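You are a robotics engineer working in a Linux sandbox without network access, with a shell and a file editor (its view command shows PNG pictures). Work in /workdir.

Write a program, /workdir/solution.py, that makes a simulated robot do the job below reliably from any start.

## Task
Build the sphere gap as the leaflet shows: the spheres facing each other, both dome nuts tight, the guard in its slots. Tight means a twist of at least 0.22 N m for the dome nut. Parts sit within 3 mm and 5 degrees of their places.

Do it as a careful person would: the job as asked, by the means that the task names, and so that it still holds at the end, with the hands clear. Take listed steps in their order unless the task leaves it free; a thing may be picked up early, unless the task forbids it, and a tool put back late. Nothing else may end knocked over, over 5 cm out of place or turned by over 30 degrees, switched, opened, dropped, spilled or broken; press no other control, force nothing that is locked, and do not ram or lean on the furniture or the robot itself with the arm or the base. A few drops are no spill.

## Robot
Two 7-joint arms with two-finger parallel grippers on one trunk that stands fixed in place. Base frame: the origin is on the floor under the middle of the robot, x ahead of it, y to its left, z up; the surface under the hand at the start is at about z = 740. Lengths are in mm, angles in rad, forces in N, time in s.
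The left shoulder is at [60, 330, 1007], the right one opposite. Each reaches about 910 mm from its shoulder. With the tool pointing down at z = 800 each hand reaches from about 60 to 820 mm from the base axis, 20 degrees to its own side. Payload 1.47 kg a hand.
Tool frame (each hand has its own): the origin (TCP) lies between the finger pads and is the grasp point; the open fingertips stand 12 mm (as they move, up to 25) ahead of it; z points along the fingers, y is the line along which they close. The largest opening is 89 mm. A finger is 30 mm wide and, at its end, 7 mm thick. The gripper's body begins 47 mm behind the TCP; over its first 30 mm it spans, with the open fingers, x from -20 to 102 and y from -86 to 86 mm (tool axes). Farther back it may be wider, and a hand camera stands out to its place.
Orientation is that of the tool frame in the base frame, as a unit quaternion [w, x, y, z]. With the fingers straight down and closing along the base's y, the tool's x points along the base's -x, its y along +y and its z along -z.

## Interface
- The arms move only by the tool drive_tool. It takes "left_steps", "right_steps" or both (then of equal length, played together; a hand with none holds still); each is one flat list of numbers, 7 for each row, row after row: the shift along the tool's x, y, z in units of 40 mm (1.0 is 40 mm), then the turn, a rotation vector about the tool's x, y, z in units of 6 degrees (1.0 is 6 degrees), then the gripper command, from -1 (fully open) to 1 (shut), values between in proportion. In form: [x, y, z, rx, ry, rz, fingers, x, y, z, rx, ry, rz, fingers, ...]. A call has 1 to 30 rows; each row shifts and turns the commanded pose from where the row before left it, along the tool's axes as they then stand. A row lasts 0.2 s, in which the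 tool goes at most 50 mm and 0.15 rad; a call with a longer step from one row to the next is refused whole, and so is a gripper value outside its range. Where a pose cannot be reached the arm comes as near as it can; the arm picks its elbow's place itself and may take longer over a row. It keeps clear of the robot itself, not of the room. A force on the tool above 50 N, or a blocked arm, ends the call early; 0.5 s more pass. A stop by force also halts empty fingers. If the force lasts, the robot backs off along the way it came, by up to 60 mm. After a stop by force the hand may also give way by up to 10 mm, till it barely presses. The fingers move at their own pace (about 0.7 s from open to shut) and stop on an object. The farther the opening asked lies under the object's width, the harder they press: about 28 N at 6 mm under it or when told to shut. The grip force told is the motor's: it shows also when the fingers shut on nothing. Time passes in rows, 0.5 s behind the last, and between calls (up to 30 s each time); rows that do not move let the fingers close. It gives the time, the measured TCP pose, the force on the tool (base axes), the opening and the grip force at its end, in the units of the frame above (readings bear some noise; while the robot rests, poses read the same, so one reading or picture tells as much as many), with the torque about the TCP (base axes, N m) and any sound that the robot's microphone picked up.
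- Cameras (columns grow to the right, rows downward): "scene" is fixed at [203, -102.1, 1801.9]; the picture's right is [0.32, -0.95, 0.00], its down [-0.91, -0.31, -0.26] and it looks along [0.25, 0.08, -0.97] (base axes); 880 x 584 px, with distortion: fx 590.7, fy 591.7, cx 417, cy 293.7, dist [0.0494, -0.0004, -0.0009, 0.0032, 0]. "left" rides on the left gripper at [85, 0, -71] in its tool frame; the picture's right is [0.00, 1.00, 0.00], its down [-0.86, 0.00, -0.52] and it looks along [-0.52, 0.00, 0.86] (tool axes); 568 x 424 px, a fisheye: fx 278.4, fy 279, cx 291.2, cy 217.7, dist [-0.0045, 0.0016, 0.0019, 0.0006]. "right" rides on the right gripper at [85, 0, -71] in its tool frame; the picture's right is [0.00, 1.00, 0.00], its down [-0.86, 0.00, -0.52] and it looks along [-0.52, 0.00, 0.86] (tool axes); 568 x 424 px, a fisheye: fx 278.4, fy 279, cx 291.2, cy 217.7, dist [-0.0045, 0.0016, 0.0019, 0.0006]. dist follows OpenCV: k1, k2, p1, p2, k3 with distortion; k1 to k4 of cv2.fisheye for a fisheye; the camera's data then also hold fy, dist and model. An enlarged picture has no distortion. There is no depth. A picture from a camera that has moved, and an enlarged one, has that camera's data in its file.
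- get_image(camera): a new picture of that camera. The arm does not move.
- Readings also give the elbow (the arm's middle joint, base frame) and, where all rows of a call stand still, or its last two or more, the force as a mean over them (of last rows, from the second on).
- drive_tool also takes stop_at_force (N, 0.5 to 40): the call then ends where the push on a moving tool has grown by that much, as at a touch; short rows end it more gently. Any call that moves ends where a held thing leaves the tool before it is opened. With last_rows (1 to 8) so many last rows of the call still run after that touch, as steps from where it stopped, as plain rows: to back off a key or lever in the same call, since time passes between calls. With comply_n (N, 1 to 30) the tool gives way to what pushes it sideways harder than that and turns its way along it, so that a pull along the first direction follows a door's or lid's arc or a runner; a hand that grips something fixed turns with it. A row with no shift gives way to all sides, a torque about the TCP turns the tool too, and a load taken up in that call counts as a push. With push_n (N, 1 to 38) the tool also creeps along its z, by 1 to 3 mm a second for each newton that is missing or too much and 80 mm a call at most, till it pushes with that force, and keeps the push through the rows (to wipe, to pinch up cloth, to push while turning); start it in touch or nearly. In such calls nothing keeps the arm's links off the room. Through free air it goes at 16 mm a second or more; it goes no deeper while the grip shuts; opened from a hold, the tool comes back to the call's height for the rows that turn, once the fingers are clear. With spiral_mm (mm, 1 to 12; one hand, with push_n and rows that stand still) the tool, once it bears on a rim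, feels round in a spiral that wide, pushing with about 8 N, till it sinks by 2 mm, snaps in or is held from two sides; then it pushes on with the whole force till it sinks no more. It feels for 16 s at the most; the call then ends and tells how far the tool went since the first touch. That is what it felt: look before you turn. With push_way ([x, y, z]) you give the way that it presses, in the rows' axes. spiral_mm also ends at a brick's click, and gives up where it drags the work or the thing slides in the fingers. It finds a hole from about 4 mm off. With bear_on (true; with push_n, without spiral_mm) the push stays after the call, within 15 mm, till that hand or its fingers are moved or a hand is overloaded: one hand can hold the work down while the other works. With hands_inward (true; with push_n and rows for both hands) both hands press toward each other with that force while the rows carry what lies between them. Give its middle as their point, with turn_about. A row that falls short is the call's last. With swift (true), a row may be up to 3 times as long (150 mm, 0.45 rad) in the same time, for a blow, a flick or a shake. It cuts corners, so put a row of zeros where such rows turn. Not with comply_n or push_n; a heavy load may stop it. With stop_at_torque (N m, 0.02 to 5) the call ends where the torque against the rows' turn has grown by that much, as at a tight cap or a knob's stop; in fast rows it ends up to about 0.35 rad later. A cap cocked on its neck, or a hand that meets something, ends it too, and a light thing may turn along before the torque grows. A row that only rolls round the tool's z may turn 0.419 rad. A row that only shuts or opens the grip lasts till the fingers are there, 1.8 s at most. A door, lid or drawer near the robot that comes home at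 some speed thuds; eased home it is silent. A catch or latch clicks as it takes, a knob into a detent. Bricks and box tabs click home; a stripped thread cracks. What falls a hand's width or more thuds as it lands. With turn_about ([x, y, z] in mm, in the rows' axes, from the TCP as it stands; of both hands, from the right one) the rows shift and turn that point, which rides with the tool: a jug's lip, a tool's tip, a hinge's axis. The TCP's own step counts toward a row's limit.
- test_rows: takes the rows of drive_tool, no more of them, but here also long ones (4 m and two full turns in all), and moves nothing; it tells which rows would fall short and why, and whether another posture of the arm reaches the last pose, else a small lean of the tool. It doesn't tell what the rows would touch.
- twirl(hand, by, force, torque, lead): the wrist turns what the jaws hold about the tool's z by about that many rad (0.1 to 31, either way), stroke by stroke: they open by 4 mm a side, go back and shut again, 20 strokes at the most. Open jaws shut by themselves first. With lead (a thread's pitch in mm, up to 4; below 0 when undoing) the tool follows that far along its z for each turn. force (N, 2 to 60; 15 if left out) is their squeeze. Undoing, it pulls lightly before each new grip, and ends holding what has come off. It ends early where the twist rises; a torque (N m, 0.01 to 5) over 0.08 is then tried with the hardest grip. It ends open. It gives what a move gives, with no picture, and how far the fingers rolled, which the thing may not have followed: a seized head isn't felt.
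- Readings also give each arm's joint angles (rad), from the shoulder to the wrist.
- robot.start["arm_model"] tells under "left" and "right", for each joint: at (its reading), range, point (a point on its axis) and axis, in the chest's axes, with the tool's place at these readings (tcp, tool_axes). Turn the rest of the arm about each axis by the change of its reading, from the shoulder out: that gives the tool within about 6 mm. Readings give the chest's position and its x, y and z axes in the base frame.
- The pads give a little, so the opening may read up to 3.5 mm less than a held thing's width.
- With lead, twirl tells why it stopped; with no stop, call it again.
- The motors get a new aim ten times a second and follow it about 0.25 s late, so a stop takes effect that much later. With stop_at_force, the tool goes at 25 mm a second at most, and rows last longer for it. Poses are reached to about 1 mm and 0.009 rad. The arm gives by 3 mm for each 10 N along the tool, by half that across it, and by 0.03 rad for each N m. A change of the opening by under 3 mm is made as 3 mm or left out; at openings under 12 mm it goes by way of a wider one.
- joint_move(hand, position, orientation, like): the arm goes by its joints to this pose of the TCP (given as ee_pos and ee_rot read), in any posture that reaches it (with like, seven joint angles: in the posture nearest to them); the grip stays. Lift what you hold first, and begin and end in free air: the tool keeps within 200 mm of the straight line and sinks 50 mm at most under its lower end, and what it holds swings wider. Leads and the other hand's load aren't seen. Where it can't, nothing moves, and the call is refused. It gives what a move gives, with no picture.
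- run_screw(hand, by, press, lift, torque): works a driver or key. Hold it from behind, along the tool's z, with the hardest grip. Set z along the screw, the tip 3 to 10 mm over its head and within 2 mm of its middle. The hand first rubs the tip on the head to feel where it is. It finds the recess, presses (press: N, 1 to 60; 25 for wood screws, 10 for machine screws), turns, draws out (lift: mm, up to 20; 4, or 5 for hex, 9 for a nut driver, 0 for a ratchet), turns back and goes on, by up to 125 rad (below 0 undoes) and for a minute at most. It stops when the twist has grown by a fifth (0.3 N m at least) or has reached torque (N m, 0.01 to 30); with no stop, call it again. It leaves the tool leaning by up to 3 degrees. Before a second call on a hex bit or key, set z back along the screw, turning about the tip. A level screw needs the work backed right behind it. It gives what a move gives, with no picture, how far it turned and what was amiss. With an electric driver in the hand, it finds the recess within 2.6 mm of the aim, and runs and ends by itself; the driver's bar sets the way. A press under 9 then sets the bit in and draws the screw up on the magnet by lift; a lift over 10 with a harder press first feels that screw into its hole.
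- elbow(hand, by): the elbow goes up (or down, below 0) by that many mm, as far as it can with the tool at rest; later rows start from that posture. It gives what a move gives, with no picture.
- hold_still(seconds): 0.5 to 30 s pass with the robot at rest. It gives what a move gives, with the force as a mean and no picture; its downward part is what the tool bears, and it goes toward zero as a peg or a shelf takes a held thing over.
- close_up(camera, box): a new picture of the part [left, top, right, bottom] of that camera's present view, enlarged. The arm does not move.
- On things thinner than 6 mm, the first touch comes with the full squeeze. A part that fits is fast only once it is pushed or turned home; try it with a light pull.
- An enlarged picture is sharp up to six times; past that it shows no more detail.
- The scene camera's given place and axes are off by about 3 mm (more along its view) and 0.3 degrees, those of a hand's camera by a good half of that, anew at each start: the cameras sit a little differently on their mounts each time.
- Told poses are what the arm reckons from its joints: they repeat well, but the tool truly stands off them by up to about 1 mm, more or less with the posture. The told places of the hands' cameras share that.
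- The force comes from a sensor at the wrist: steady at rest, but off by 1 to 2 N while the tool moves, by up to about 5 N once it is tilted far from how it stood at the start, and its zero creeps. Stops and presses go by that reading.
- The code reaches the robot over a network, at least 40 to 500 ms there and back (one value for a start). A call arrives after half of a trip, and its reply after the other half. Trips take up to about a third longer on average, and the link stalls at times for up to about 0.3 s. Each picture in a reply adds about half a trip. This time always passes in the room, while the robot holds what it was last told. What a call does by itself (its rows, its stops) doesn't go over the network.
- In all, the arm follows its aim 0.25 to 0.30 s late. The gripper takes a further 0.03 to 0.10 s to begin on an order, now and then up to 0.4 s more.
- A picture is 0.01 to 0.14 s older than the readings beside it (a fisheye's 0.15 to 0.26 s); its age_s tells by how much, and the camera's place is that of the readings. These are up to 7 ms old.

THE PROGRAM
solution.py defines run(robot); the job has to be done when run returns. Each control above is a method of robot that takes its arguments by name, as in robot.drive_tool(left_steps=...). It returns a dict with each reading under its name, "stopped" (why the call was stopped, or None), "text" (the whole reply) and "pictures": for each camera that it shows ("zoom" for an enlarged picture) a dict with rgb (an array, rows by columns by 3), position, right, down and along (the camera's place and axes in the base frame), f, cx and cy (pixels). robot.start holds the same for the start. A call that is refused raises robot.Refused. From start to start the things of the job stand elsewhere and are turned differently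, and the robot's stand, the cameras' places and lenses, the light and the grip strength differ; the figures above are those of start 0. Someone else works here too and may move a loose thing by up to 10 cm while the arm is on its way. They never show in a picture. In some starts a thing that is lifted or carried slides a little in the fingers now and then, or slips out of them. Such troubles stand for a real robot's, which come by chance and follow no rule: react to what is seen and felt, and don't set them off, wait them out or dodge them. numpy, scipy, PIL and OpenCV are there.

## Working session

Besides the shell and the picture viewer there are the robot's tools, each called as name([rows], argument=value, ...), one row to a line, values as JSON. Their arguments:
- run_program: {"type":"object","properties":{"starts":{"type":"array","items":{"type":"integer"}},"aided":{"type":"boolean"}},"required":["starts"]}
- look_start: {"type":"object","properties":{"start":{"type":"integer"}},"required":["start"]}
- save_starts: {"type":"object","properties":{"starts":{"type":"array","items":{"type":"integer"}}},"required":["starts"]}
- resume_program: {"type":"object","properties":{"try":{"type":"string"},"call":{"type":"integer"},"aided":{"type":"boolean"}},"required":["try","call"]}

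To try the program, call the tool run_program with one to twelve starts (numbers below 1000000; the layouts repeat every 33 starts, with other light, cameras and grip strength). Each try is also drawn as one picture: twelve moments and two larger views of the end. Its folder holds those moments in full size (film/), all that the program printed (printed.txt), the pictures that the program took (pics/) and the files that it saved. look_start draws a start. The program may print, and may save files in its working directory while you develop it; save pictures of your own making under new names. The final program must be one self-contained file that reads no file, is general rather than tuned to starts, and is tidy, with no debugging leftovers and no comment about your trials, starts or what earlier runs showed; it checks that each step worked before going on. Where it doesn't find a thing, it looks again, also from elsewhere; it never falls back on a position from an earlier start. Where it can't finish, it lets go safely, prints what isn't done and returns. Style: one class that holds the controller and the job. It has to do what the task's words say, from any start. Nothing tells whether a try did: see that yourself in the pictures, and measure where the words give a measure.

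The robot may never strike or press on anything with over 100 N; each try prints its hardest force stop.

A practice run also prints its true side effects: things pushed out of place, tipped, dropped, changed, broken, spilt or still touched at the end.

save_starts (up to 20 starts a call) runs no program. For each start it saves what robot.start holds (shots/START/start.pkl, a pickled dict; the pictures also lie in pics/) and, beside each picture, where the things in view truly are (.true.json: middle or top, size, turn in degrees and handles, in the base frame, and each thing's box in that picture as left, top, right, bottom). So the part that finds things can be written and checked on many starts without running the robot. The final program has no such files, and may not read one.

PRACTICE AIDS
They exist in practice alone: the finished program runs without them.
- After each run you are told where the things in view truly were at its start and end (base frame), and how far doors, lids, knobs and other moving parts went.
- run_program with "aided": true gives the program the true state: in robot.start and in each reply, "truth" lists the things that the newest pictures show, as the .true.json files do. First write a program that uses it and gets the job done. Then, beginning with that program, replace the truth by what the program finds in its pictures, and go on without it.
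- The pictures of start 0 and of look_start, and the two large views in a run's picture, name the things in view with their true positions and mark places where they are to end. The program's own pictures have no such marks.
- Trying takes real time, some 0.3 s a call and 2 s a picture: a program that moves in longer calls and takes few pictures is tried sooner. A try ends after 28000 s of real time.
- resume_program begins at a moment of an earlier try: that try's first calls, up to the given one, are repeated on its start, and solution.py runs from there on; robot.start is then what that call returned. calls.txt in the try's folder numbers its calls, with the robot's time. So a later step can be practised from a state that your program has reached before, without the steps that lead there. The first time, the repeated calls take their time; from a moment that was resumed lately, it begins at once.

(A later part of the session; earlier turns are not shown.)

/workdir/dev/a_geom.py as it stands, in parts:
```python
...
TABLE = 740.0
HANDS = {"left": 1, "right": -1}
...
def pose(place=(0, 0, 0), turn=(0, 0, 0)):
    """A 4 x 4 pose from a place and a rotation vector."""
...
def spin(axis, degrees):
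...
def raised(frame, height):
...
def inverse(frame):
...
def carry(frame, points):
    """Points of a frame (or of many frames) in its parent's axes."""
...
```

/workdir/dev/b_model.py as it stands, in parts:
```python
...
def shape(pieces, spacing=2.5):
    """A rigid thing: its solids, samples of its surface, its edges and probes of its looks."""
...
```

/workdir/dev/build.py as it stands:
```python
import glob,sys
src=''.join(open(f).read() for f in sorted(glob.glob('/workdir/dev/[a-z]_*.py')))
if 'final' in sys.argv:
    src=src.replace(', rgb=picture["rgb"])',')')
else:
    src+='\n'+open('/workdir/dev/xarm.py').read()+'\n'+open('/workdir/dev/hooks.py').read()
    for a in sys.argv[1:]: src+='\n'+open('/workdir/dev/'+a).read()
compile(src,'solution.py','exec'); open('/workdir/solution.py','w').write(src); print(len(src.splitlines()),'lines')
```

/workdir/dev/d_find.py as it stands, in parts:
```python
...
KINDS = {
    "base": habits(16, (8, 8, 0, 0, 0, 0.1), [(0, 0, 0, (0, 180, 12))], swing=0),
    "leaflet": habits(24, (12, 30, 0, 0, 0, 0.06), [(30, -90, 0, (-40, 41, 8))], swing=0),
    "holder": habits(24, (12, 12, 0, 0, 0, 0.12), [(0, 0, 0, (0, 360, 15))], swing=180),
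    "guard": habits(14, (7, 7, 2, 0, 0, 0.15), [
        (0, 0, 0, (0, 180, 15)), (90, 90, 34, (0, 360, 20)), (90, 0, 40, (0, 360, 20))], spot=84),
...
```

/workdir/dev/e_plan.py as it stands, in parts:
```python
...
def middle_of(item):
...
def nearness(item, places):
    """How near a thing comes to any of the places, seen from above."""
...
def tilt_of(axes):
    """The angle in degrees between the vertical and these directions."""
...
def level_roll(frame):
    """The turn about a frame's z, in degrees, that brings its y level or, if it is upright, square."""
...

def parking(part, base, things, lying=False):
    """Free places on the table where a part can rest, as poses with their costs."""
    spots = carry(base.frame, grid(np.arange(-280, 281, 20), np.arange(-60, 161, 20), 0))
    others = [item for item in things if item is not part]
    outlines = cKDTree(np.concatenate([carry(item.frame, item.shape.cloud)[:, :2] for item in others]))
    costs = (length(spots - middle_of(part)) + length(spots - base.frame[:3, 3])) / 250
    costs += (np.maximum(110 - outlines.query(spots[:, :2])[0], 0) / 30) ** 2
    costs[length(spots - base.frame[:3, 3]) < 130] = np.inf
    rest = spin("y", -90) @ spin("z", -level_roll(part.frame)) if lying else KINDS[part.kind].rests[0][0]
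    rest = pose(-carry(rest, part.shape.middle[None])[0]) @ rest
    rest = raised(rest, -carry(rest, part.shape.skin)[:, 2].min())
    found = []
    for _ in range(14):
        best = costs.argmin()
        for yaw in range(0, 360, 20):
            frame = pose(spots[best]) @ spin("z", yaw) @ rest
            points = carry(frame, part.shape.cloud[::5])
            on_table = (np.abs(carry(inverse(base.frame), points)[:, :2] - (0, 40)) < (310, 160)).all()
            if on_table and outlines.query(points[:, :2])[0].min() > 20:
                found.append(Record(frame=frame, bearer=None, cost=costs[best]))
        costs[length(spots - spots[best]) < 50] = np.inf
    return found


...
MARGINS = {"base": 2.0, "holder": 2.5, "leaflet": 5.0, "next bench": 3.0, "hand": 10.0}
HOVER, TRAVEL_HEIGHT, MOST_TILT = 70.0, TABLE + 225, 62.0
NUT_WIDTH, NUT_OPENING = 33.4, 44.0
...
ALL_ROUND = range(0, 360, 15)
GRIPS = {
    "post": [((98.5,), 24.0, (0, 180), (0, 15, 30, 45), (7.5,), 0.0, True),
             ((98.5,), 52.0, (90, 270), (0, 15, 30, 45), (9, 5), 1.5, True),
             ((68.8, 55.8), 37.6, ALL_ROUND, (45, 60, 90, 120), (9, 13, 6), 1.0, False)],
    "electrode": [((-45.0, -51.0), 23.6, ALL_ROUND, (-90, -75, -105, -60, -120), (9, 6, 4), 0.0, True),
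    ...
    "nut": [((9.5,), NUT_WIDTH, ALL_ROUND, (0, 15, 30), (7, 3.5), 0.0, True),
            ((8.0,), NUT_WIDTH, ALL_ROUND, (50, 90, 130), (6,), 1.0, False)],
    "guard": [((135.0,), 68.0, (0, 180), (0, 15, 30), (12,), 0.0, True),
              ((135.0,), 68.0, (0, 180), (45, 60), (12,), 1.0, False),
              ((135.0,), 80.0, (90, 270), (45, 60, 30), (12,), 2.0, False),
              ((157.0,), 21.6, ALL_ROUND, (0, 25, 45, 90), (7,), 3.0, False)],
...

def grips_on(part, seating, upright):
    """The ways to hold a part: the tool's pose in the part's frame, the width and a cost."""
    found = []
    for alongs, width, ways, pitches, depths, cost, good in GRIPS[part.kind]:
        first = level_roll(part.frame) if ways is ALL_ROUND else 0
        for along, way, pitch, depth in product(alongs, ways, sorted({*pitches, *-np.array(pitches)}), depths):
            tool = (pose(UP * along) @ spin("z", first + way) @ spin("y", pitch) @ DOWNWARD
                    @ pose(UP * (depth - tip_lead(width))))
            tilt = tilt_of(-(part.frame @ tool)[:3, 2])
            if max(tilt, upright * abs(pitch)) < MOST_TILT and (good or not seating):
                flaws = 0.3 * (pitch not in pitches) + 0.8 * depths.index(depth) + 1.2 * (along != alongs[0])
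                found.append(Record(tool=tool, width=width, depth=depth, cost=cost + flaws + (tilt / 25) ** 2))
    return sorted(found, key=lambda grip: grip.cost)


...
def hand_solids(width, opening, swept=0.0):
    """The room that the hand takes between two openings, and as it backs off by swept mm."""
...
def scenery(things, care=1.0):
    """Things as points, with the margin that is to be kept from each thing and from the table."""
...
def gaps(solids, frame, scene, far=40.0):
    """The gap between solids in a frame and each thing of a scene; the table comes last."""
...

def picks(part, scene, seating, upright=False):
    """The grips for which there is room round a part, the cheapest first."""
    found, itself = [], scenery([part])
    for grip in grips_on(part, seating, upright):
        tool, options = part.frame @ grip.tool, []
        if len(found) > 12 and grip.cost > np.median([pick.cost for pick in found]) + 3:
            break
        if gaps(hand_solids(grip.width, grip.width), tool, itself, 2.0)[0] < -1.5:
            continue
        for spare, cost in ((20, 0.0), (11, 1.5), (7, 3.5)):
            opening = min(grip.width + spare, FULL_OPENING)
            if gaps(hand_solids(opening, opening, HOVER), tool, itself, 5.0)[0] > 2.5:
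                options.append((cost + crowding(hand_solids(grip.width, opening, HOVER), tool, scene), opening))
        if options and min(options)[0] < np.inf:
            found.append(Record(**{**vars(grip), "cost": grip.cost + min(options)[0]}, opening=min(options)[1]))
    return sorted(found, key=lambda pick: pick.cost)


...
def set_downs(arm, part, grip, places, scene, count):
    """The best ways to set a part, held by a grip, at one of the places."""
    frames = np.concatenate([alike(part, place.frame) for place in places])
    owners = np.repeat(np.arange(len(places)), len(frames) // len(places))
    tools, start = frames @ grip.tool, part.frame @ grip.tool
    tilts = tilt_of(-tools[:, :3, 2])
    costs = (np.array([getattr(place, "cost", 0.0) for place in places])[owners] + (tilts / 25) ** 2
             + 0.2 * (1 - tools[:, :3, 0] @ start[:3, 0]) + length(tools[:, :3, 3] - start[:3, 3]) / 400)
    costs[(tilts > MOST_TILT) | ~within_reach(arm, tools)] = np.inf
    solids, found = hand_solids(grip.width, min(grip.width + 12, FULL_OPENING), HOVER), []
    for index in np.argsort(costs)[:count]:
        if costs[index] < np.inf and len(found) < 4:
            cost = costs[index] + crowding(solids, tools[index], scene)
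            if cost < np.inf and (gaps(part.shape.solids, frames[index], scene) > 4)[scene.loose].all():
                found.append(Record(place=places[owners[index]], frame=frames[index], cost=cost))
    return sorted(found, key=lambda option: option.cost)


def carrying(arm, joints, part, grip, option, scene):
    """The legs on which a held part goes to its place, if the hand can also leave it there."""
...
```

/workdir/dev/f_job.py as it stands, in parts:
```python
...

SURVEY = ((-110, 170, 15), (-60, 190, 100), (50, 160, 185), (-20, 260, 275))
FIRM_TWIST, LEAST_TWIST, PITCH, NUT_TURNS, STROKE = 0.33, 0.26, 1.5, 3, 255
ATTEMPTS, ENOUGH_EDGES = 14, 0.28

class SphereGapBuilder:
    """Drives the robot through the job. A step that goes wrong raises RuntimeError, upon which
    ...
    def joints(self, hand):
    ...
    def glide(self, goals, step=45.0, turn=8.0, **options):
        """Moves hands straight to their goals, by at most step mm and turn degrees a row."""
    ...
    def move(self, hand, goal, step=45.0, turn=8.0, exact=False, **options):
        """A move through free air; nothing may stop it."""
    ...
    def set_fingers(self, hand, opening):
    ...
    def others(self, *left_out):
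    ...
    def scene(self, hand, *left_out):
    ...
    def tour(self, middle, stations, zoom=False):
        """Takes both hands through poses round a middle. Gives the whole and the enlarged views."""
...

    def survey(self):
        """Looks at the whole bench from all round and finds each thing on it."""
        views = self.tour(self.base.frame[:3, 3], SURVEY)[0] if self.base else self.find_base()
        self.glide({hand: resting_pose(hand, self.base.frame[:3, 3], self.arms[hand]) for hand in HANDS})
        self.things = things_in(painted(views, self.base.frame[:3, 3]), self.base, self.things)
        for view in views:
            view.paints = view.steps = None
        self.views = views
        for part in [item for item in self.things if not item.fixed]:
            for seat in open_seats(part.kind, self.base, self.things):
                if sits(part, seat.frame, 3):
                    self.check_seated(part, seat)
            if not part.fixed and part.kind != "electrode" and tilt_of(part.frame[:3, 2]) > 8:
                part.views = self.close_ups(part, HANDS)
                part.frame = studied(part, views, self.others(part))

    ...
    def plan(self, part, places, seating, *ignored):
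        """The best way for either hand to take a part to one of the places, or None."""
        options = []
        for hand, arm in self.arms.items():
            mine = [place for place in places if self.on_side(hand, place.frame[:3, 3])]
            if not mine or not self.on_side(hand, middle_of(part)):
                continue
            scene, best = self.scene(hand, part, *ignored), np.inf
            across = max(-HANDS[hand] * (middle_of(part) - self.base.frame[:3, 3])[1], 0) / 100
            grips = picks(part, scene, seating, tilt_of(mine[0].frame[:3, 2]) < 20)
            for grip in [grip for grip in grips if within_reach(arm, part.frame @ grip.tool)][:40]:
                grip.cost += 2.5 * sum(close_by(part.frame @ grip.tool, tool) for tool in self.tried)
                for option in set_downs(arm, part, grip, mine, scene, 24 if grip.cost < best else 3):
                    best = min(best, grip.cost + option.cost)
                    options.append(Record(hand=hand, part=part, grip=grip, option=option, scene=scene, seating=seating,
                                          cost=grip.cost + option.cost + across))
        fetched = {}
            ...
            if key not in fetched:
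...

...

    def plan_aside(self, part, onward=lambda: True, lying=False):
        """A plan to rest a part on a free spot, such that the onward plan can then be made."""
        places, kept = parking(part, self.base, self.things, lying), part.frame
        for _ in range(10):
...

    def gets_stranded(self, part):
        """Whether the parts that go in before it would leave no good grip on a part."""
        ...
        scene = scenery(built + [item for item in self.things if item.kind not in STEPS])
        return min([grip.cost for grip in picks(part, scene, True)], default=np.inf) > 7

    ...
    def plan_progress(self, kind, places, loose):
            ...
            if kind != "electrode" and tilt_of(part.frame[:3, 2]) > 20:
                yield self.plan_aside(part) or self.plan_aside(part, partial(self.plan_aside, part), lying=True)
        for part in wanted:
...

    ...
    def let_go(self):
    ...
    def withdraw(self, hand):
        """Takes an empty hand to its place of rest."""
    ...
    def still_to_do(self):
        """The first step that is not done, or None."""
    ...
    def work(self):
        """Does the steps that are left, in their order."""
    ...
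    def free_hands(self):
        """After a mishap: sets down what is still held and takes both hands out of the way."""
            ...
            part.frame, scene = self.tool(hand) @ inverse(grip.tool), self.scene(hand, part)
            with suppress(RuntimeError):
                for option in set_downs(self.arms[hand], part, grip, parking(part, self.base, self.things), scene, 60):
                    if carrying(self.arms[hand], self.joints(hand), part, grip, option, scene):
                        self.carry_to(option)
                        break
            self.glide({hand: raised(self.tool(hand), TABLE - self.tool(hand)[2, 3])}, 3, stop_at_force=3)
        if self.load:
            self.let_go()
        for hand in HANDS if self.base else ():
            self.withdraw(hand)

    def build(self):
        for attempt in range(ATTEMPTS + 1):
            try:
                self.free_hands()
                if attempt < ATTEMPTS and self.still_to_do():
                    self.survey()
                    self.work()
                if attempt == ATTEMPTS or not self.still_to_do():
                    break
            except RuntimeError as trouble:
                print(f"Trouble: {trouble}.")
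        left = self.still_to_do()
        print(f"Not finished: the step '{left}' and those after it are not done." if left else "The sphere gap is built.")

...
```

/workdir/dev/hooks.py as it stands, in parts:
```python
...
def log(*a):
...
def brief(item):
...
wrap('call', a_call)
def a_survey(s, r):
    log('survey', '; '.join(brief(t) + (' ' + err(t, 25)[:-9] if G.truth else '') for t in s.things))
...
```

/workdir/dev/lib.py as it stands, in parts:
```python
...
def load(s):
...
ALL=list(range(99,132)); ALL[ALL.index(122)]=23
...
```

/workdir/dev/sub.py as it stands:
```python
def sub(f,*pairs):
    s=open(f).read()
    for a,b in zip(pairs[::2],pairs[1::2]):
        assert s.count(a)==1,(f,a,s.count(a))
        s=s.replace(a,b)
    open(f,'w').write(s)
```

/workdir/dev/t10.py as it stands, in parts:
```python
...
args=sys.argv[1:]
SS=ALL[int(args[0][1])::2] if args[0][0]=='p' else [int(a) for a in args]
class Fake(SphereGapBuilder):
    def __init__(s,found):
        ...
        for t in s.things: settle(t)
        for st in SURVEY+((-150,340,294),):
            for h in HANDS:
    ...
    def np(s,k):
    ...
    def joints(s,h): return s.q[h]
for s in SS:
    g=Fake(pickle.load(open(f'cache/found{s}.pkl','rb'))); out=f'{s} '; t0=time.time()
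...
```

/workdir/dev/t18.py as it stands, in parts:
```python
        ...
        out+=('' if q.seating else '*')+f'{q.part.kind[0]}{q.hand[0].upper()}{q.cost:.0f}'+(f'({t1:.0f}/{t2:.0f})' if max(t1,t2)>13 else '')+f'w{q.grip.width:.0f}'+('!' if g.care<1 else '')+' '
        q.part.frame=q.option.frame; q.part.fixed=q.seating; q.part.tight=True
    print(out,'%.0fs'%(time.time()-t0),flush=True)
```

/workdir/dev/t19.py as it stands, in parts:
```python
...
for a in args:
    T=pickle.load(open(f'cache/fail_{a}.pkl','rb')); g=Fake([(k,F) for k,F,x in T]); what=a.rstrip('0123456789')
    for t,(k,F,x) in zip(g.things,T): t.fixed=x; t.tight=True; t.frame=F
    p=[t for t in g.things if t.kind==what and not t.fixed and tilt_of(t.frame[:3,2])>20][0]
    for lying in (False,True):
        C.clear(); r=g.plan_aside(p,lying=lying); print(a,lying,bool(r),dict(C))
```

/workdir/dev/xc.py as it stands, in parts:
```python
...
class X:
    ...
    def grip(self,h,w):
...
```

```bash
cd /workdir/dev; cat > t20.py <<'E'
exec(open('t10.py').read().split('for s in SS:')[0].replace("SS=ALL[int(args[0][1])::2] if args[0][0]=='p' else [int(a) for a in args]",''))
for a in args:
    T=pickle.load(open(f'cache/fail_{a}.pkl','rb')); g=Fake([(k,F) for k,F,x in T]); what=a.rstrip('0123456789')
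    for t,(k,F,x) in zip(g.things,T): t.fixed=x; t.tight=True; t.frame=F
    p=[t for t in g.things if t.kind==what and not t.fixed and tilt_of(t.frame[:3,2])>20][0]
    sc=g.scene('right',p); names=[t.kind for t in g.others(p)]+['next','hand','table']; it=scenery([p])
    print(a,middle_of(p),p.frame[:3,2])
    for gr in grips_on(p,False,True)[:7]:
        tool=p.frame@gr.tool; op=min(gr.width+11,89)
        G=gaps(hand_solids(gr.width,op,HOVER),tool,sc); i=(G/sc.margins).argmin()
        print('  w%.0f tilt %.0f self %.1f open %.1f'%(gr.width,tilt_of(-tool[:3,2]),gaps(hand_solids(gr.width,gr.width),tool,it,2.)[0],gaps(hand_solids(op,op,HOVER),tool,it,5.)[0]),names[i],G[i].round(1))
E
timeout 500 python3 t20.py guard100 guard102 guard105 nut200 nut204
```

```text
guard100 [ 502.42 -280.58  780.  ] [-0.81 -0.59  0.  ]
  w68 tilt 30 self 0.0 open 5.0 next -11.7
  w68 tilt 30 self 0.0 open 5.0 next -7.6
  w68 tilt 45 self 0.0 open 5.0 next -19.4
  w68 tilt 45 self 0.0 open 5.0 next -14.9
  w68 tilt 60 self 0.0 open 5.0 table -20.8
  w68 tilt 60 self 0.0 open 5.0 next -32.1
  w22 tilt 45 self -2.5 open -2.0 next -22.3
guard102 [ 399.33 -180.68  774.12] [ 0.45 -0.89  0.  ]
  w80 tilt 30 self 0.0 open 4.5 next -23.5
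  w80 tilt 30 self 0.0 open 4.5 next -14.5
  w80 tilt 45 self 0.0 open 4.5 next -23.1
  w80 tilt 45 self 0.0 open 4.5 next -24.6
  w22 tilt 45 self -0.1 open -0.3 next -24.8
  w22 tilt 47 self -0.9 open -2.4 next -24.6
  w22 tilt 45 self -0.1 open -0.3 next -19.2
guard105 [ 310.04 -119.98  780.  ] [0.82 0.57 0.  ]
  w68 tilt 30 self 0.0 open 5.0 electrode -21.8
  w68 tilt 30 self 0.0 open 5.0 electrode -17.4
  w68 tilt 45 self 0.0 open 5.0 electrode -33.5
  w68 tilt 45 self 0.0 open 5.0 nut -33.5
  w68 tilt 60 self 0.0 open 5.0 post -33.4
  w68 tilt 60 self 0.0 open 5.0 post -33.5
  w22 tilt 45 self -2.8 open -2.1 electrode -32.1
nut200 [ 654.21 -255.    756.1 ] [ 0.97  0.18 -0.17]
  w33 tilt 50 self 0.1 open 5.0 table -15.2
  w33 tilt 50 self 0.1 open 5.0 leaflet -24.8
  w33 tilt 52 self 0.1 open 5.0 table -18.7
  w33 tilt 52 self 0.1 open 5.0 table -18.7
  w33 tilt 52 self 0.1 open 5.0 leaflet -24.5
  w33 tilt 52 self 0.1 open 5.0 leaflet -24.1
  w33 tilt 57 self 0.1 open 5.0 table -21.5
nut204 [ 502.83 -215.21  756.1 ] [-0.72 -0.67 -0.17]
  w33 tilt 50 self 0.1 open 5.0 table -15.3
  w33 tilt 52 self 0.1 open 5.0 table -18.5
  w33 tilt 50 self 0.1 open 5.0 guard -5.4
  w33 tilt 52 self 0.1 open 5.0 table -18.9
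  w33 tilt 52 self 0.1 open 5.0 table -5.2
  w33 tilt 52 self 0.1 open 5.0 table -5.9
  w33 tilt 57 self 0.1 open 5.0 table -21.4
```

```bash
cd /workdir/dev; python3 - <<'E'
from sub import sub
sub('e_plan.py',
'''def parking(part, base, things, lying=False):
    """Free places on the table where a part can rest, as poses with their costs."""''',
'''def parking(part, base, things, lean=None):
    """Free places on the table for a part, at its usual rest or with a lean, and their costs."""''',
'''    rest = spin("y", -90) @ spin("z", -level_roll(part.frame)) if lying else KINDS[part.kind].rests[0][0]
''','''    rest = spin("y", -lean) @ spin("z", -level_roll(part.frame)) if lean else KINDS[part.kind].rests[0][0]
''',
'((68.8, 55.8), 37.6, ALL_ROUND, (45, 60, 90, 120)','((68.8, 75.0, 55.8), 37.6, ALL_ROUND, (45, 60, 75, 90, 120)',
'''((98.5,), 24.0, (0, 180), (0, 15, 30, 45), (7.5,), 0.0, True),''','''((98.5,), 24.0, (0, 180), (0, 15, 30, 45), (7.5,), 0.0, True),
             ((98.5,), 24.0, (0, 180), (60, 75, 90), (12,), 0.5, False),''',
'((8.0,), NUT_WIDTH, ALL_ROUND, (50, 90, 130), (6,), 1.0, False)','((12.0,), NUT_WIDTH, ALL_ROUND, (75, 90, 150, 165), (6, 4), 1.0, False)',
'((135.0,), 68.0, (0, 180), (45, 60), (12,), 1.0, False)','((135.0, 110.0), 68.0, (0, 180), (45, 60, 75, 90), (12, -10), 1.0, False)',
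'((135.0,), 80.0, (90, 270), (45, 60, 30), (12,), 2.0, False)','((135.0,), 80.0, (90, 270), (45, 60, 75, 90), (12,), 2.0, False)',
'''def grips_on(part, seating, upright):
    """The ways to hold a part: the tool's pose in the part's frame, the width and a cost."""''',
'''def grips_on(part, seating, lean):
    """The ways to hold a part that is to be set down with a lean: the tool's pose in the
    part's frame, the width and a cost, which counts the tool's least tilt at the end too."""''',
'''            tilt = tilt_of(-(part.frame @ tool)[:3, 2])
            if max(tilt, upright * abs(pitch)) < MOST_TILT and (good or not seating):
                flaws = 0.3 * (pitch not in pitches) + 0.8 * depths.index(depth) + 1.2 * (along != alongs[0])
                found.append(Record(tool=tool, width=width, depth=depth, cost=cost + flaws + (tilt / 25) ** 2))''',
'''            tilt, later = tilt_of(-(part.frame @ tool)[:3, 2]), abs(abs(pitch) - lean)
            if tilt < MOST_TILT and later < LEVEL and (good or not seating):
                flaws = 0.3 * (pitch not in pitches) + 0.8 * depths.index(depth) + 1.2 * (along != alongs[0])
                found.append(Record(tool=tool, width=width, depth=depth, later=later,
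                                    cost=cost + flaws + (tilt ** 2 + later ** 2) / 625))''',
'HOVER, TRAVEL_HEIGHT, MOST_TILT = 70.0, TABLE + 225, 62.0','HOVER, TRAVEL_HEIGHT, MOST_TILT, LEVEL = 70.0, TABLE + 225, 62.0, 92.0',
'def picks(part, scene, seating, upright=False):','def picks(part, scene, seating, lean):',
'grips_on(part, seating, upright):','grips_on(part, seating, lean):',
'''[owners] + (tilts / 25) ** 2
''','''[owners] + (tilts ** 2 - grip.later ** 2) / 625
''',
'costs[(tilts > MOST_TILT)','costs[(tilts > LEVEL)')
sub('f_job.py',
'picks(part, scene, seating, tilt_of(mine[0].frame[:3, 2]) < 20)','picks(part, scene, seating, tilt_of(mine[0].frame[:3, 2]))',
'picks(part, scene, True)]','picks(part, scene, True, 90 * (part.kind == "electrode"))]',
'''    def plan_aside(self, part, onward=lambda: True, lying=False):''','''    def plan_aside(self, part, onward=lambda: True, lean=None):''',
'parking(part, self.base, self.things, lying), part.frame','parking(part, self.base, self.things, lean), part.frame',
'''    def gets_stranded(''','''    def plan_upright(self, part):
        """A plan to stand a part up; a nut is let go with a lean, from which it rights itself."""
        return self.plan_aside(part) or part.kind == "nut" and self.plan_aside(part, lean=30)

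    def gets_stranded(''',
'yield self.plan_aside(part) or self.plan_aside(part, partial(self.plan_aside, part), lying=True)',
'yield self.plan_upright(part) or self.plan_aside(part, partial(self.plan_upright, part), 90)')
sub('t18.py',"q.part.frame=q.option.frame;","q.part.frame=q.option.frame if q.part.kind!='nut' or q.seating or tilt_of(q.option.frame[:3,2])>50 else pose((*q.option.frame[:2,3],740));")
E
export OMP_NUM_THREADS=1 OPENBLAS_NUM_THREADS=1; (timeout 570 python3 t18.py post 0 16 > o0.txt 2>&1 &  (timeout 280 python3 t18.py guard 100 12; timeout 280 python3 t18.py nut 200 12) > o1.txt 2>&1; wait); cat o0.txt o1.txt
```

```text
0 L127 post85/90 rel[-117.   14.] pL0w24 pR9(40/45)w52  7s
1 L114 post85/90 rel[-201.  299.] *eL4(17/4)w10 *pL18(18/75)w38 pR0w24  14s
2 L126 post85/0 rel[-162.  126.] pL0w24 pL7(40/45)w24  1s
3 L125 post85/0 rel[-136.   98.] *eR3(16/4)w24 pL1w24 *eL5w24 pR8(40/45)w24  37s
4 L23 post88/40 rel[140. 182.] *pL8(15/15)w38 *pR11(33/60)w38 pR1w24  19s
5 L121 post88/40 rel[ 94. -56.] *eL7w10! *pR14(28/60)w38 pR0w24  27s
6 L113 post85/90 rel[-117.  299.] *eL6w10 *eR7(19/4)w24 pL1w24 *pL19(29/60)w38 pL1w24  22s
7 L130 post85/90 rel[ 79. 239.] *pL15(25/60)w38 pL1w24  8s
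8 L23 post85/0 rel[ 92. 256.] *pL12(25/60)w38 pR0w24  5s
9 L112 post88/40 rel[ 47. 180.] pL0w24 *pL16(21/75)w38 pL1w24  13s
10 L124 post88/40 rel[-185.  196.] *eL10w10 pR0w24 *pR15(43/45)w38 pR1w24  36s
11 L103 post85/0 rel[-117.   68.] pL11(55/30)w24 pL1w24  12s
12 L119 post85/0 rel[108. -39.] *eL4(14/11)w24 *pR18(17/75)w38 pR0w24  13s
13 L128 post88/40 rel[186. 287.] *pL6w38 *pL18(32/75)w38 pR1w24  28s
14 L103 post88/40 rel[-198.  130.] pL0w24 *pL11(43/45)w38 pL1w24  21s
15 L129 post88/40 rel[113. 177.] *pL14(35/33)w38 *pL10(30/60)w38 pL0w24  19s
100 L124 guard90/0 rel[ -38. -269.] *gR14(15/75)w68 gR1w68  1s
101 L109 guard90/0 rel[  39. -210.] *gR10(30/60)w68 gR1w68  1s
102 L113 guard90/90 rel[-141. -271.] NO PLAN 1s
103 L117 guard90/90 rel[ -53. -270.] *gR3w80 *gR10(45/45)w80 gR1w68  3s
104 L23 guard90/0 rel[ -18. -248.] *gR17(0/90)w68 gR1w68  1s
105 L108 guard90/0 rel[-128. -161.] *gL15(15/75)w68 gR1w68  1s
106 L117 guard90/0 rel[ -23. -240.] *gR3w68 *gR10(30/60)w68 gR1w68  4s
107 L102 guard90/0 rel[ 138. -306.] NO PLAN 1s
108 L99 guard90/0 rel[-146. -231.] *gR13(15/75)w68 gR1w68  1s
109 L117 guard90/0 rel[ -92. -175.] *gR10(30/60)w68 gR1w68  1s
110 L118 guard90/0 rel[ -71. -257.] *gR12(30/60)w68 gR1w68  1s
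111 L114 guard90/90 rel[ -57. -275.] *gR4w80 *gR13(15/75)w80 gR1w68  3s
200 L100 nut100/0 rel[ 115. -194.] NO PLAN 6s
201 L108 nut180/0 rel[  -9. -237.] NO PLAN 5s
202 L105 nut100/0 rel[ 161. -213.] nR1w33 NO PLAN 9s
203 L109 nut180/0 rel[ 109. -250.] nR1w33 NO PLAN 8s
204 L123 nut100/0 rel[  13. -155.] NO PLAN 7s
205 L116 nut180/0 rel[-85.   8.] nR3w33 NO PLAN 9s
206 L116 nut180/0 rel[-87. -35.] nR3w33 NO PLAN 11s
207 L102 nut90/0 rel[-159. -318.] nR3(15/15)w33 *nR3(16/1)w33 *nR7(15/45)w33 nR2w33  8s
208 L128 nut180/0 rel[134. -42.] NO PLAN 11s
209 L23 nut90/0 rel[-110. -317.] *nR4(14/1)w33 *nR7(15/45)w33 nR1w33  10s
210 L107 nut180/0 rel[ 125. -286.] NO PLAN 5s
211 L104 nut100/0 rel[ -55. -179.] nR6(15/15)w33 *nL13(17/60)w33 nR1w33  9s
```

```bash
cd /workdir/dev; sed -i 's/for lying in (False,True):/for lying in (None,30,90)[::1 if what=="nut" else 2]:/; s/lying=lying/lean=lying/' t19.py; sed -i 's/grips_on(p,False,True)\[:7\]/grips_on(p,False,90)[:6]/' t20.py; timeout 500 python3 t19.py guard102 guard107 nut200 nut201 nut204 | sed "s/'//g"; timeout 500 python3 t20.py guard102 guard107 nut200 nut201 nut204
```

```text
guard102 None False {parking: 1, parking_ok: 112, grips_on: 1, grips_on_ok: 40, picks: 1, picks_ok: 1, set_downs: 1, set_downs_ok: 4, route: 1, route_ok: 0, fetching: 1, fetching_ok: 0}
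guard102 90 False {parking: 1, parking_ok: 33, grips_on: 1, grips_on_ok: 40, picks: 1, picks_ok: 1, set_downs: 1, set_downs_ok: 4, route: 1, route_ok: 0, fetching: 1, fetching_ok: 0}
guard107 None False {parking: 1, parking_ok: 102, grips_on: 1, grips_on_ok: 66, picks: 1, picks_ok: 0}
guard107 90 False {parking: 1, parking_ok: 30, grips_on: 1, grips_on_ok: 66, picks: 1, picks_ok: 0}
nut200 None False {parking: 1, parking_ok: 216, grips_on: 2, grips_on_ok: 128, picks: 2, picks_ok: 0}
nut200 30 False {parking: 1, parking_ok: 210, grips_on: 2, grips_on_ok: 128, picks: 2, picks_ok: 0}
nut200 90 False {parking: 1, parking_ok: 211, grips_on: 2, grips_on_ok: 184, picks: 2, picks_ok: 0}
nut201 None False {parking: 1, parking_ok: 198, grips_on: 1, grips_on_ok: 0, picks: 1, picks_ok: 0}
nut201 30 False {parking: 1, parking_ok: 207, grips_on: 1, grips_on_ok: 0, picks: 1, picks_ok: 0}
nut201 90 False {parking: 1, parking_ok: 224, grips_on: 1, grips_on_ok: 192, picks: 1, picks_ok: 74, set_downs: 40, set_downs_ok: 0}
nut204 None False {parking: 1, parking_ok: 252, grips_on: 2, grips_on_ok: 128, picks: 2, picks_ok: 0}
nut204 30 False {parking: 1, parking_ok: 252, grips_on: 2, grips_on_ok: 128, picks: 2, picks_ok: 0}
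nut204 90 False {parking: 1, parking_ok: 252, grips_on: 2, grips_on_ok: 184, picks: 2, picks_ok: 0}
guard102 [ 399.33 -180.68  774.12] [ 0.45 -0.89  0.  ]
  w80 tilt 0 self 0.0 open 4.5 next -2.7
  w80 tilt 0 self 0.0 open 4.5 next 9.0
  w80 tilt 15 self 0.0 open 4.5 next -13.3
  w22 tilt 1 self -3.3 open -2.5 next -4.2
  w80 tilt 15 self 0.0 open 4.5 next -6.1
  w22 tilt 1 self -3.3 open -2.5 next -2.6
guard107 [ 628.2  -265.68  780.  ] [-1.   -0.02  0.  ]
  w68 tilt 0 self 0.0 open 5.0 next -5.0
  w68 tilt 0 self 0.0 open 5.0 next -5.0
  w68 tilt 15 self 0.0 open 5.0 next -8.3
  w68 tilt 0 self 0.0 open 5.0 next -4.9
  w68 tilt 15 self 0.0 open 5.0 next -8.3
  w68 tilt 0 self 0.0 open 5.0 next -4.9
nut200 [ 654.21 -255.    756.1 ] [ 0.97  0.18 -0.17]
  w33 tilt 10 self 0.1 open 5.0 leaflet -11.4
  w33 tilt 10 self 0.1 open 5.0 guard -12.7
  w33 tilt 18 self 0.1 open 5.0 leaflet -13.7
  w33 tilt 18 self 0.1 open 5.0 leaflet -5.6
  w33 tilt 18 self 0.1 open 5.0 leaflet 1.3
  w33 tilt 18 self 0.1 open 5.0 guard -9.5
nut201 [ 429.37 -196.32  751.88] [-0. -0. -1.]
  w33 tilt 30 self 0.1 open 5.0 table -1.4
  w33 tilt 30 self 0.1 open 5.0 table -1.4
  w33 tilt 30 self 0.1 open 5.0 table -1.4
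  w33 tilt 30 self 0.1 open 5.0 table -1.4
  w33 tilt 30 self 0.1 open 5.0 next -9.5
  w33 tilt 30 self 0.1 open 5.0 next -9.7
nut204 [ 502.83 -215.21  756.1 ] [-0.72 -0.67 -0.17]
  w33 tilt 10 self 0.1 open 5.0 electrode -12.3
  w33 tilt 10 self 0.1 open 5.0 electrode -17.3
  w33 tilt 17 self 0.1 open 5.0 electrode -13.5
  w33 tilt 19 self 0.1 open 5.0 guard -11.9
  w33 tilt 17 self 0.1 open 5.0 electrode -17.8
  w33 tilt 19 self 0.1 open 5.0 electrode -6.9
```

```bash
cd /workdir/dev; grep -n "def plan_upright" -A 4 f_job.py; grep -n "def plan_progress" -A 14 f_job.py; grep -n "def plan_aside" -A 16 f_job.py
```

```text
271:    def plan_upright(self, part):
272-        """A plan to stand a part up; a nut is let go with a lean, from which it rights itself."""
273-        return self.plan_aside(part) or part.kind == "nut" and self.plan_aside(part, lean=30)
274-
275-    def gets_stranded(self, part):
292:    def plan_progress(self, kind, places, loose):
293-        """Plans to seat a part or else to stand it up, to make room round it or to grip it anew."""
294-        wanted = [part for part in loose if part.kind == kind]
295-        for part in wanted:
296-            yield self.plan(part, places, True)
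297-        for part in wanted:
298-            if kind != "electrode" and tilt_of(part.frame[:3, 2]) > 20:
299-                yield self.plan_upright(part) or self.plan_aside(part, partial(self.plan_upright, part), 90)
300-        for part in wanted:
301-            for other in sorted(loose, key=lambda other: nearness(other, places + [part]))[:4]:
302-                if other is part or self.plan(part, places, True, other):
303-                    yield self.plan_aside(other, partial(self.plan, part, places, True))
304-
305-    def next_plan(self, kind):
306-        """What to move next in order to get a part of this kind into its seat."""
256:    def plan_aside(self, part, onward=lambda: True, lean=None):
257-        """A plan to rest a part on a free spot, such that the onward plan can then be made."""
258-        places, kept = parking(part, self.base, self.things, lean), part.frame
259-        for _ in range(10):
260-            plan = self.plan(part, places, False)
261-            if plan is None:
262-                break
263-            part.frame = plan.option.frame
264-            fits, part.frame = onward(), kept
265-            if fits:
266-                return plan
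267-            places = [place for place in places
268-                      if length((place.frame - plan.option.frame)[:3] @ (0, 0, 100, 1)) > 75]
269-        return None
270-
271-    def plan_upright(self, part):
272-        """A plan to stand a part up; a nut is let go with a lean, from which it rights itself."""
```

```bash
cd /workdir/dev; python3 - <<'E'
from sub import sub
sub('f_job.py',
'''    def plan_upright(self, part):
        """A plan to stand a part up; a nut is let go with a lean, from which it rights itself."""
        return self.plan_aside(part) or part.kind == "nut" and self.plan_aside(part, lean=30)
''','''    def plan_righting(self, part):
        """A plan to stand a fallen part up, at once or by way of a better spot to lie on.
        A nut may be let go with a lean, from which it rights itself."""
        def at_once():
            return self.plan_aside(part) or part.kind == "nut" and self.plan_aside(part, lean=30)

        return at_once() or self.plan_aside(part, at_once, 80 if part.kind == "nut" else 90)
''',
'''        for part in wanted:
            yield self.plan(part, places, True)
        for part in wanted:
            if kind != "electrode" and tilt_of(part.frame[:3, 2]) > 20:
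                yield self.plan_upright(part) or self.plan_aside(part, partial(self.plan_upright, part), 90)
''','''        fallen = [part for part in wanted if kind != "electrode" and tilt_of(part.frame[:3, 2]) > 20]
        for part in wanted:
            yield self.plan(part, places, True)
        for part in fallen:
            yield self.plan_righting(part)
''',
'''                    yield self.plan_aside(other, partial(self.plan, part, places, True))
''','''                    yield self.plan_aside(other, partial(self.plan, part, places, True))
        for part in fallen:
            for other in sorted(loose, key=lambda other: nearness(other, [part]))[:3]:
                if other is not part:
                    yield self.plan_aside(other, partial(self.plan_righting, part))
''')
sub('e_plan.py',
'''    rest = raised(rest, -carry(rest, part.shape.skin)[:, 2].min())''',
'''    rest = raised(rest, (5 if lean and part.kind == "nut" else 0) - carry(rest, part.shape.skin)[:, 2].min())''',
'''((12.0,), NUT_WIDTH, ALL_ROUND, (75, 90, 150, 165), (6, 4), 1.0, False)''',
'''((12.0,), NUT_WIDTH, ALL_ROUND, (75, 90), (6, 4), 1.0, False),
            ((6.0,), NUT_WIDTH, ALL_ROUND, (135, 150), (6,), 1.0, False)''')
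E
export OMP_NUM_THREADS=1 OPENBLAS_NUM_THREADS=1; (timeout 500 python3 t18.py nut 200 6 > o0.txt 2>&1 &  timeout 500 python3 t18.py nut 206 6 > o1.txt 2>&1; wait); cat o0.txt o1.txt
```

```text
200 L100 nut100/0 rel[ 115. -194.] NO PLAN 16s
201 L108 nut180/0 rel[  -9. -237.] *gR4w68 *nR12(30/70)w33 nR11(51/30)w33  13s
202 L105 nut100/0 rel[ 161. -213.] nR1w33 NO PLAN 26s
203 L109 nut180/0 rel[ 109. -250.] nR1w33 NO PLAN 12s
204 L123 nut100/0 rel[  13. -155.] NO PLAN 31s
205 L116 nut180/0 rel[-85.   8.] nR3w33 *nL13(30/70)w33 nL7(50/30)w33  11s
206 L116 nut180/0 rel[-87. -35.] nR3w33 *nL13(30/70)w33 *nR5(5/45)w33 nR1w33  15s
207 L102 nut90/0 rel[-159. -318.] nR3(15/15)w33 *nR4(16/10)w33 *nR6(5/45)w33 nR2w33  8s
208 L128 nut180/0 rel[134. -42.] *nR15(30/70)w33 nL11(51/30)w33  8s
209 L23 nut90/0 rel[-110. -317.] *nR4(14/10)w33 *nR6(5/45)w33 nR1w33  13s
210 L107 nut180/0 rel[ 125. -286.] NO PLAN 15s
211 L104 nut100/0 rel[ -55. -179.] nR6(15/15)w33 *nL12(17/60)w33 nR1w33  9s
```

```bash
cd /workdir/dev; python3 - <<'E'
from sub import sub
sub('f_job.py',
'''SURVEY = ((-110, 170, 15), (-60, 190, 100), (50, 160, 185), (-20, 260, 275))
''','''# Tours of the hands over the bench: ahead of the base's middle, aside of it, and the hand's yaw.
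SURVEY = ((-110, 170, 15), (-60, 190, 100), (50, 160, 185), (-20, 260, 275))
WIDER_SURVEY = ((-160, 270, 40), (-20, 300, 125), (60, 250, 215), (-130, 170, 300))
''',
'ATTEMPTS, ENOUGH_EDGES = 14,','ATTEMPTS, IDLE_ATTEMPTS, ENOUGH_EDGES = 16, 4,',
'''    def survey(self):''','''    def survey(self, stations):''',
'views = self.tour(self.base.frame[:3, 3], SURVEY)[0] if','views = self.tour(self.base.frame[:3, 3], stations)[0] if',
'''        for attempt in range(ATTEMPTS + 1):
            try:
                self.free_hands()
                if attempt < ATTEMPTS and self.still_to_do():
                    self.survey()
                    self.work()
                if attempt == ATTEMPTS or not self.still_to_do():
                    break
            except RuntimeError as trouble:
                print(f"Trouble: {trouble}.")
''','''        idle = 0
        for _ in range(ATTEMPTS):
            grips = len(self.tried)
            try:
                self.survey(WIDER_SURVEY if idle % 2 else SURVEY)
                self.work()
            except RuntimeError as trouble:
                print(f"Trouble: {trouble}.")
                self.free_hands()
            idle = idle + 1 if len(self.tried) == grips else 0
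            if idle == IDLE_ATTEMPTS or not self.still_to_do():
                break
''',
'''            self.glide({hand: raised(self.tool(hand), TABLE - self.tool(hand)[2, 3])}, 3, stop_at_force=3)
        if self.load:
            self.let_go()
        for hand in HANDS if self.base else ():
            self.withdraw(hand)
''','''            with suppress(RuntimeError):
                self.glide({hand: raised(self.tool(hand), TABLE - self.tool(hand)[2, 3])}, 3, stop_at_force=3)
        if self.load:
            with suppress(RuntimeError):
                self.let_go()
        for hand in 2 * list(HANDS) if self.base else ():
            with suppress(RuntimeError):
                self.withdraw(hand)
''')
sub('hooks.py','def a_survey(s, r):','def a_survey(s, r, st):')
E
cat > x9.py <<'E'
_carry_to = SphereGapBuilder.carry_to
G.dropped = set(); G.rng = np.random.default_rng()
def carry_to(self, option):
    hand, part, grip = self.load.hand, self.load.part, self.load.grip
    if part.kind in G.dropped or (part.kind != 'guard' and not any(t.kind == part.kind and t.fixed for t in self.things) and G.rng.random() < 0.5):
        return _carry_to(self, option)
    G.dropped.add(part.kind)
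    part.frame = self.tool(hand) @ inverse(grip.tool)
    legs = carrying(self.arms[hand], self.joints(hand), part, grip, option, self.scene(hand, part))
    if G.rng.random() < 0.65:
        top = legs[0].end[2, 3] - self.tool(hand)[2, 3]; goal = raised(self.tool(hand), min(top, G.rng.uniform(30, 150)))
    else:
        self.move(hand, legs[0].end, 15); goal = legs[1].path[int(G.rng.uniform(0.1, 0.9) * len(legs[1].path))]
    self.move(hand, goal, 20, 6)
    part.frame = self.tool(hand) @ inverse(grip.tool)
    log('NOTE drop', brief(part))
    self.set_fingers(hand, grip.width + 6); self.set_fingers(hand, 0)
    raise RuntimeError('test drop')
SphereGapBuilder.carry_to = carry_to
E
python3 - <<'E'
import subprocess
s=open('t10.py').read()
open('t21.py','w').write(s.split('for s in SS:')[0].replace("SS=ALL[int(args[0][1])::2] if args[0][0]=='p' else [int(a) for a in args]",'').replace('SURVEY+((-150,340,294),)','SURVEY+((-150,340,294),)+WIDER_SURVEY+((-150,340,294),)')+"for s in ALL: Fake(pickle.load(open(f'cache/found{s}.pkl','rb')))\nprint('ok')")
E
timeout 300 python3 t21.py x | sort | uniq -c; python3 build.py x9.py
```

```text
      1 ok
      1 survey leg fails left (-130, 170, 300)
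      1 survey leg fails left (60, 250, 215)
      2 survey leg fails right (-160, 270, 40)
1778 lines
```

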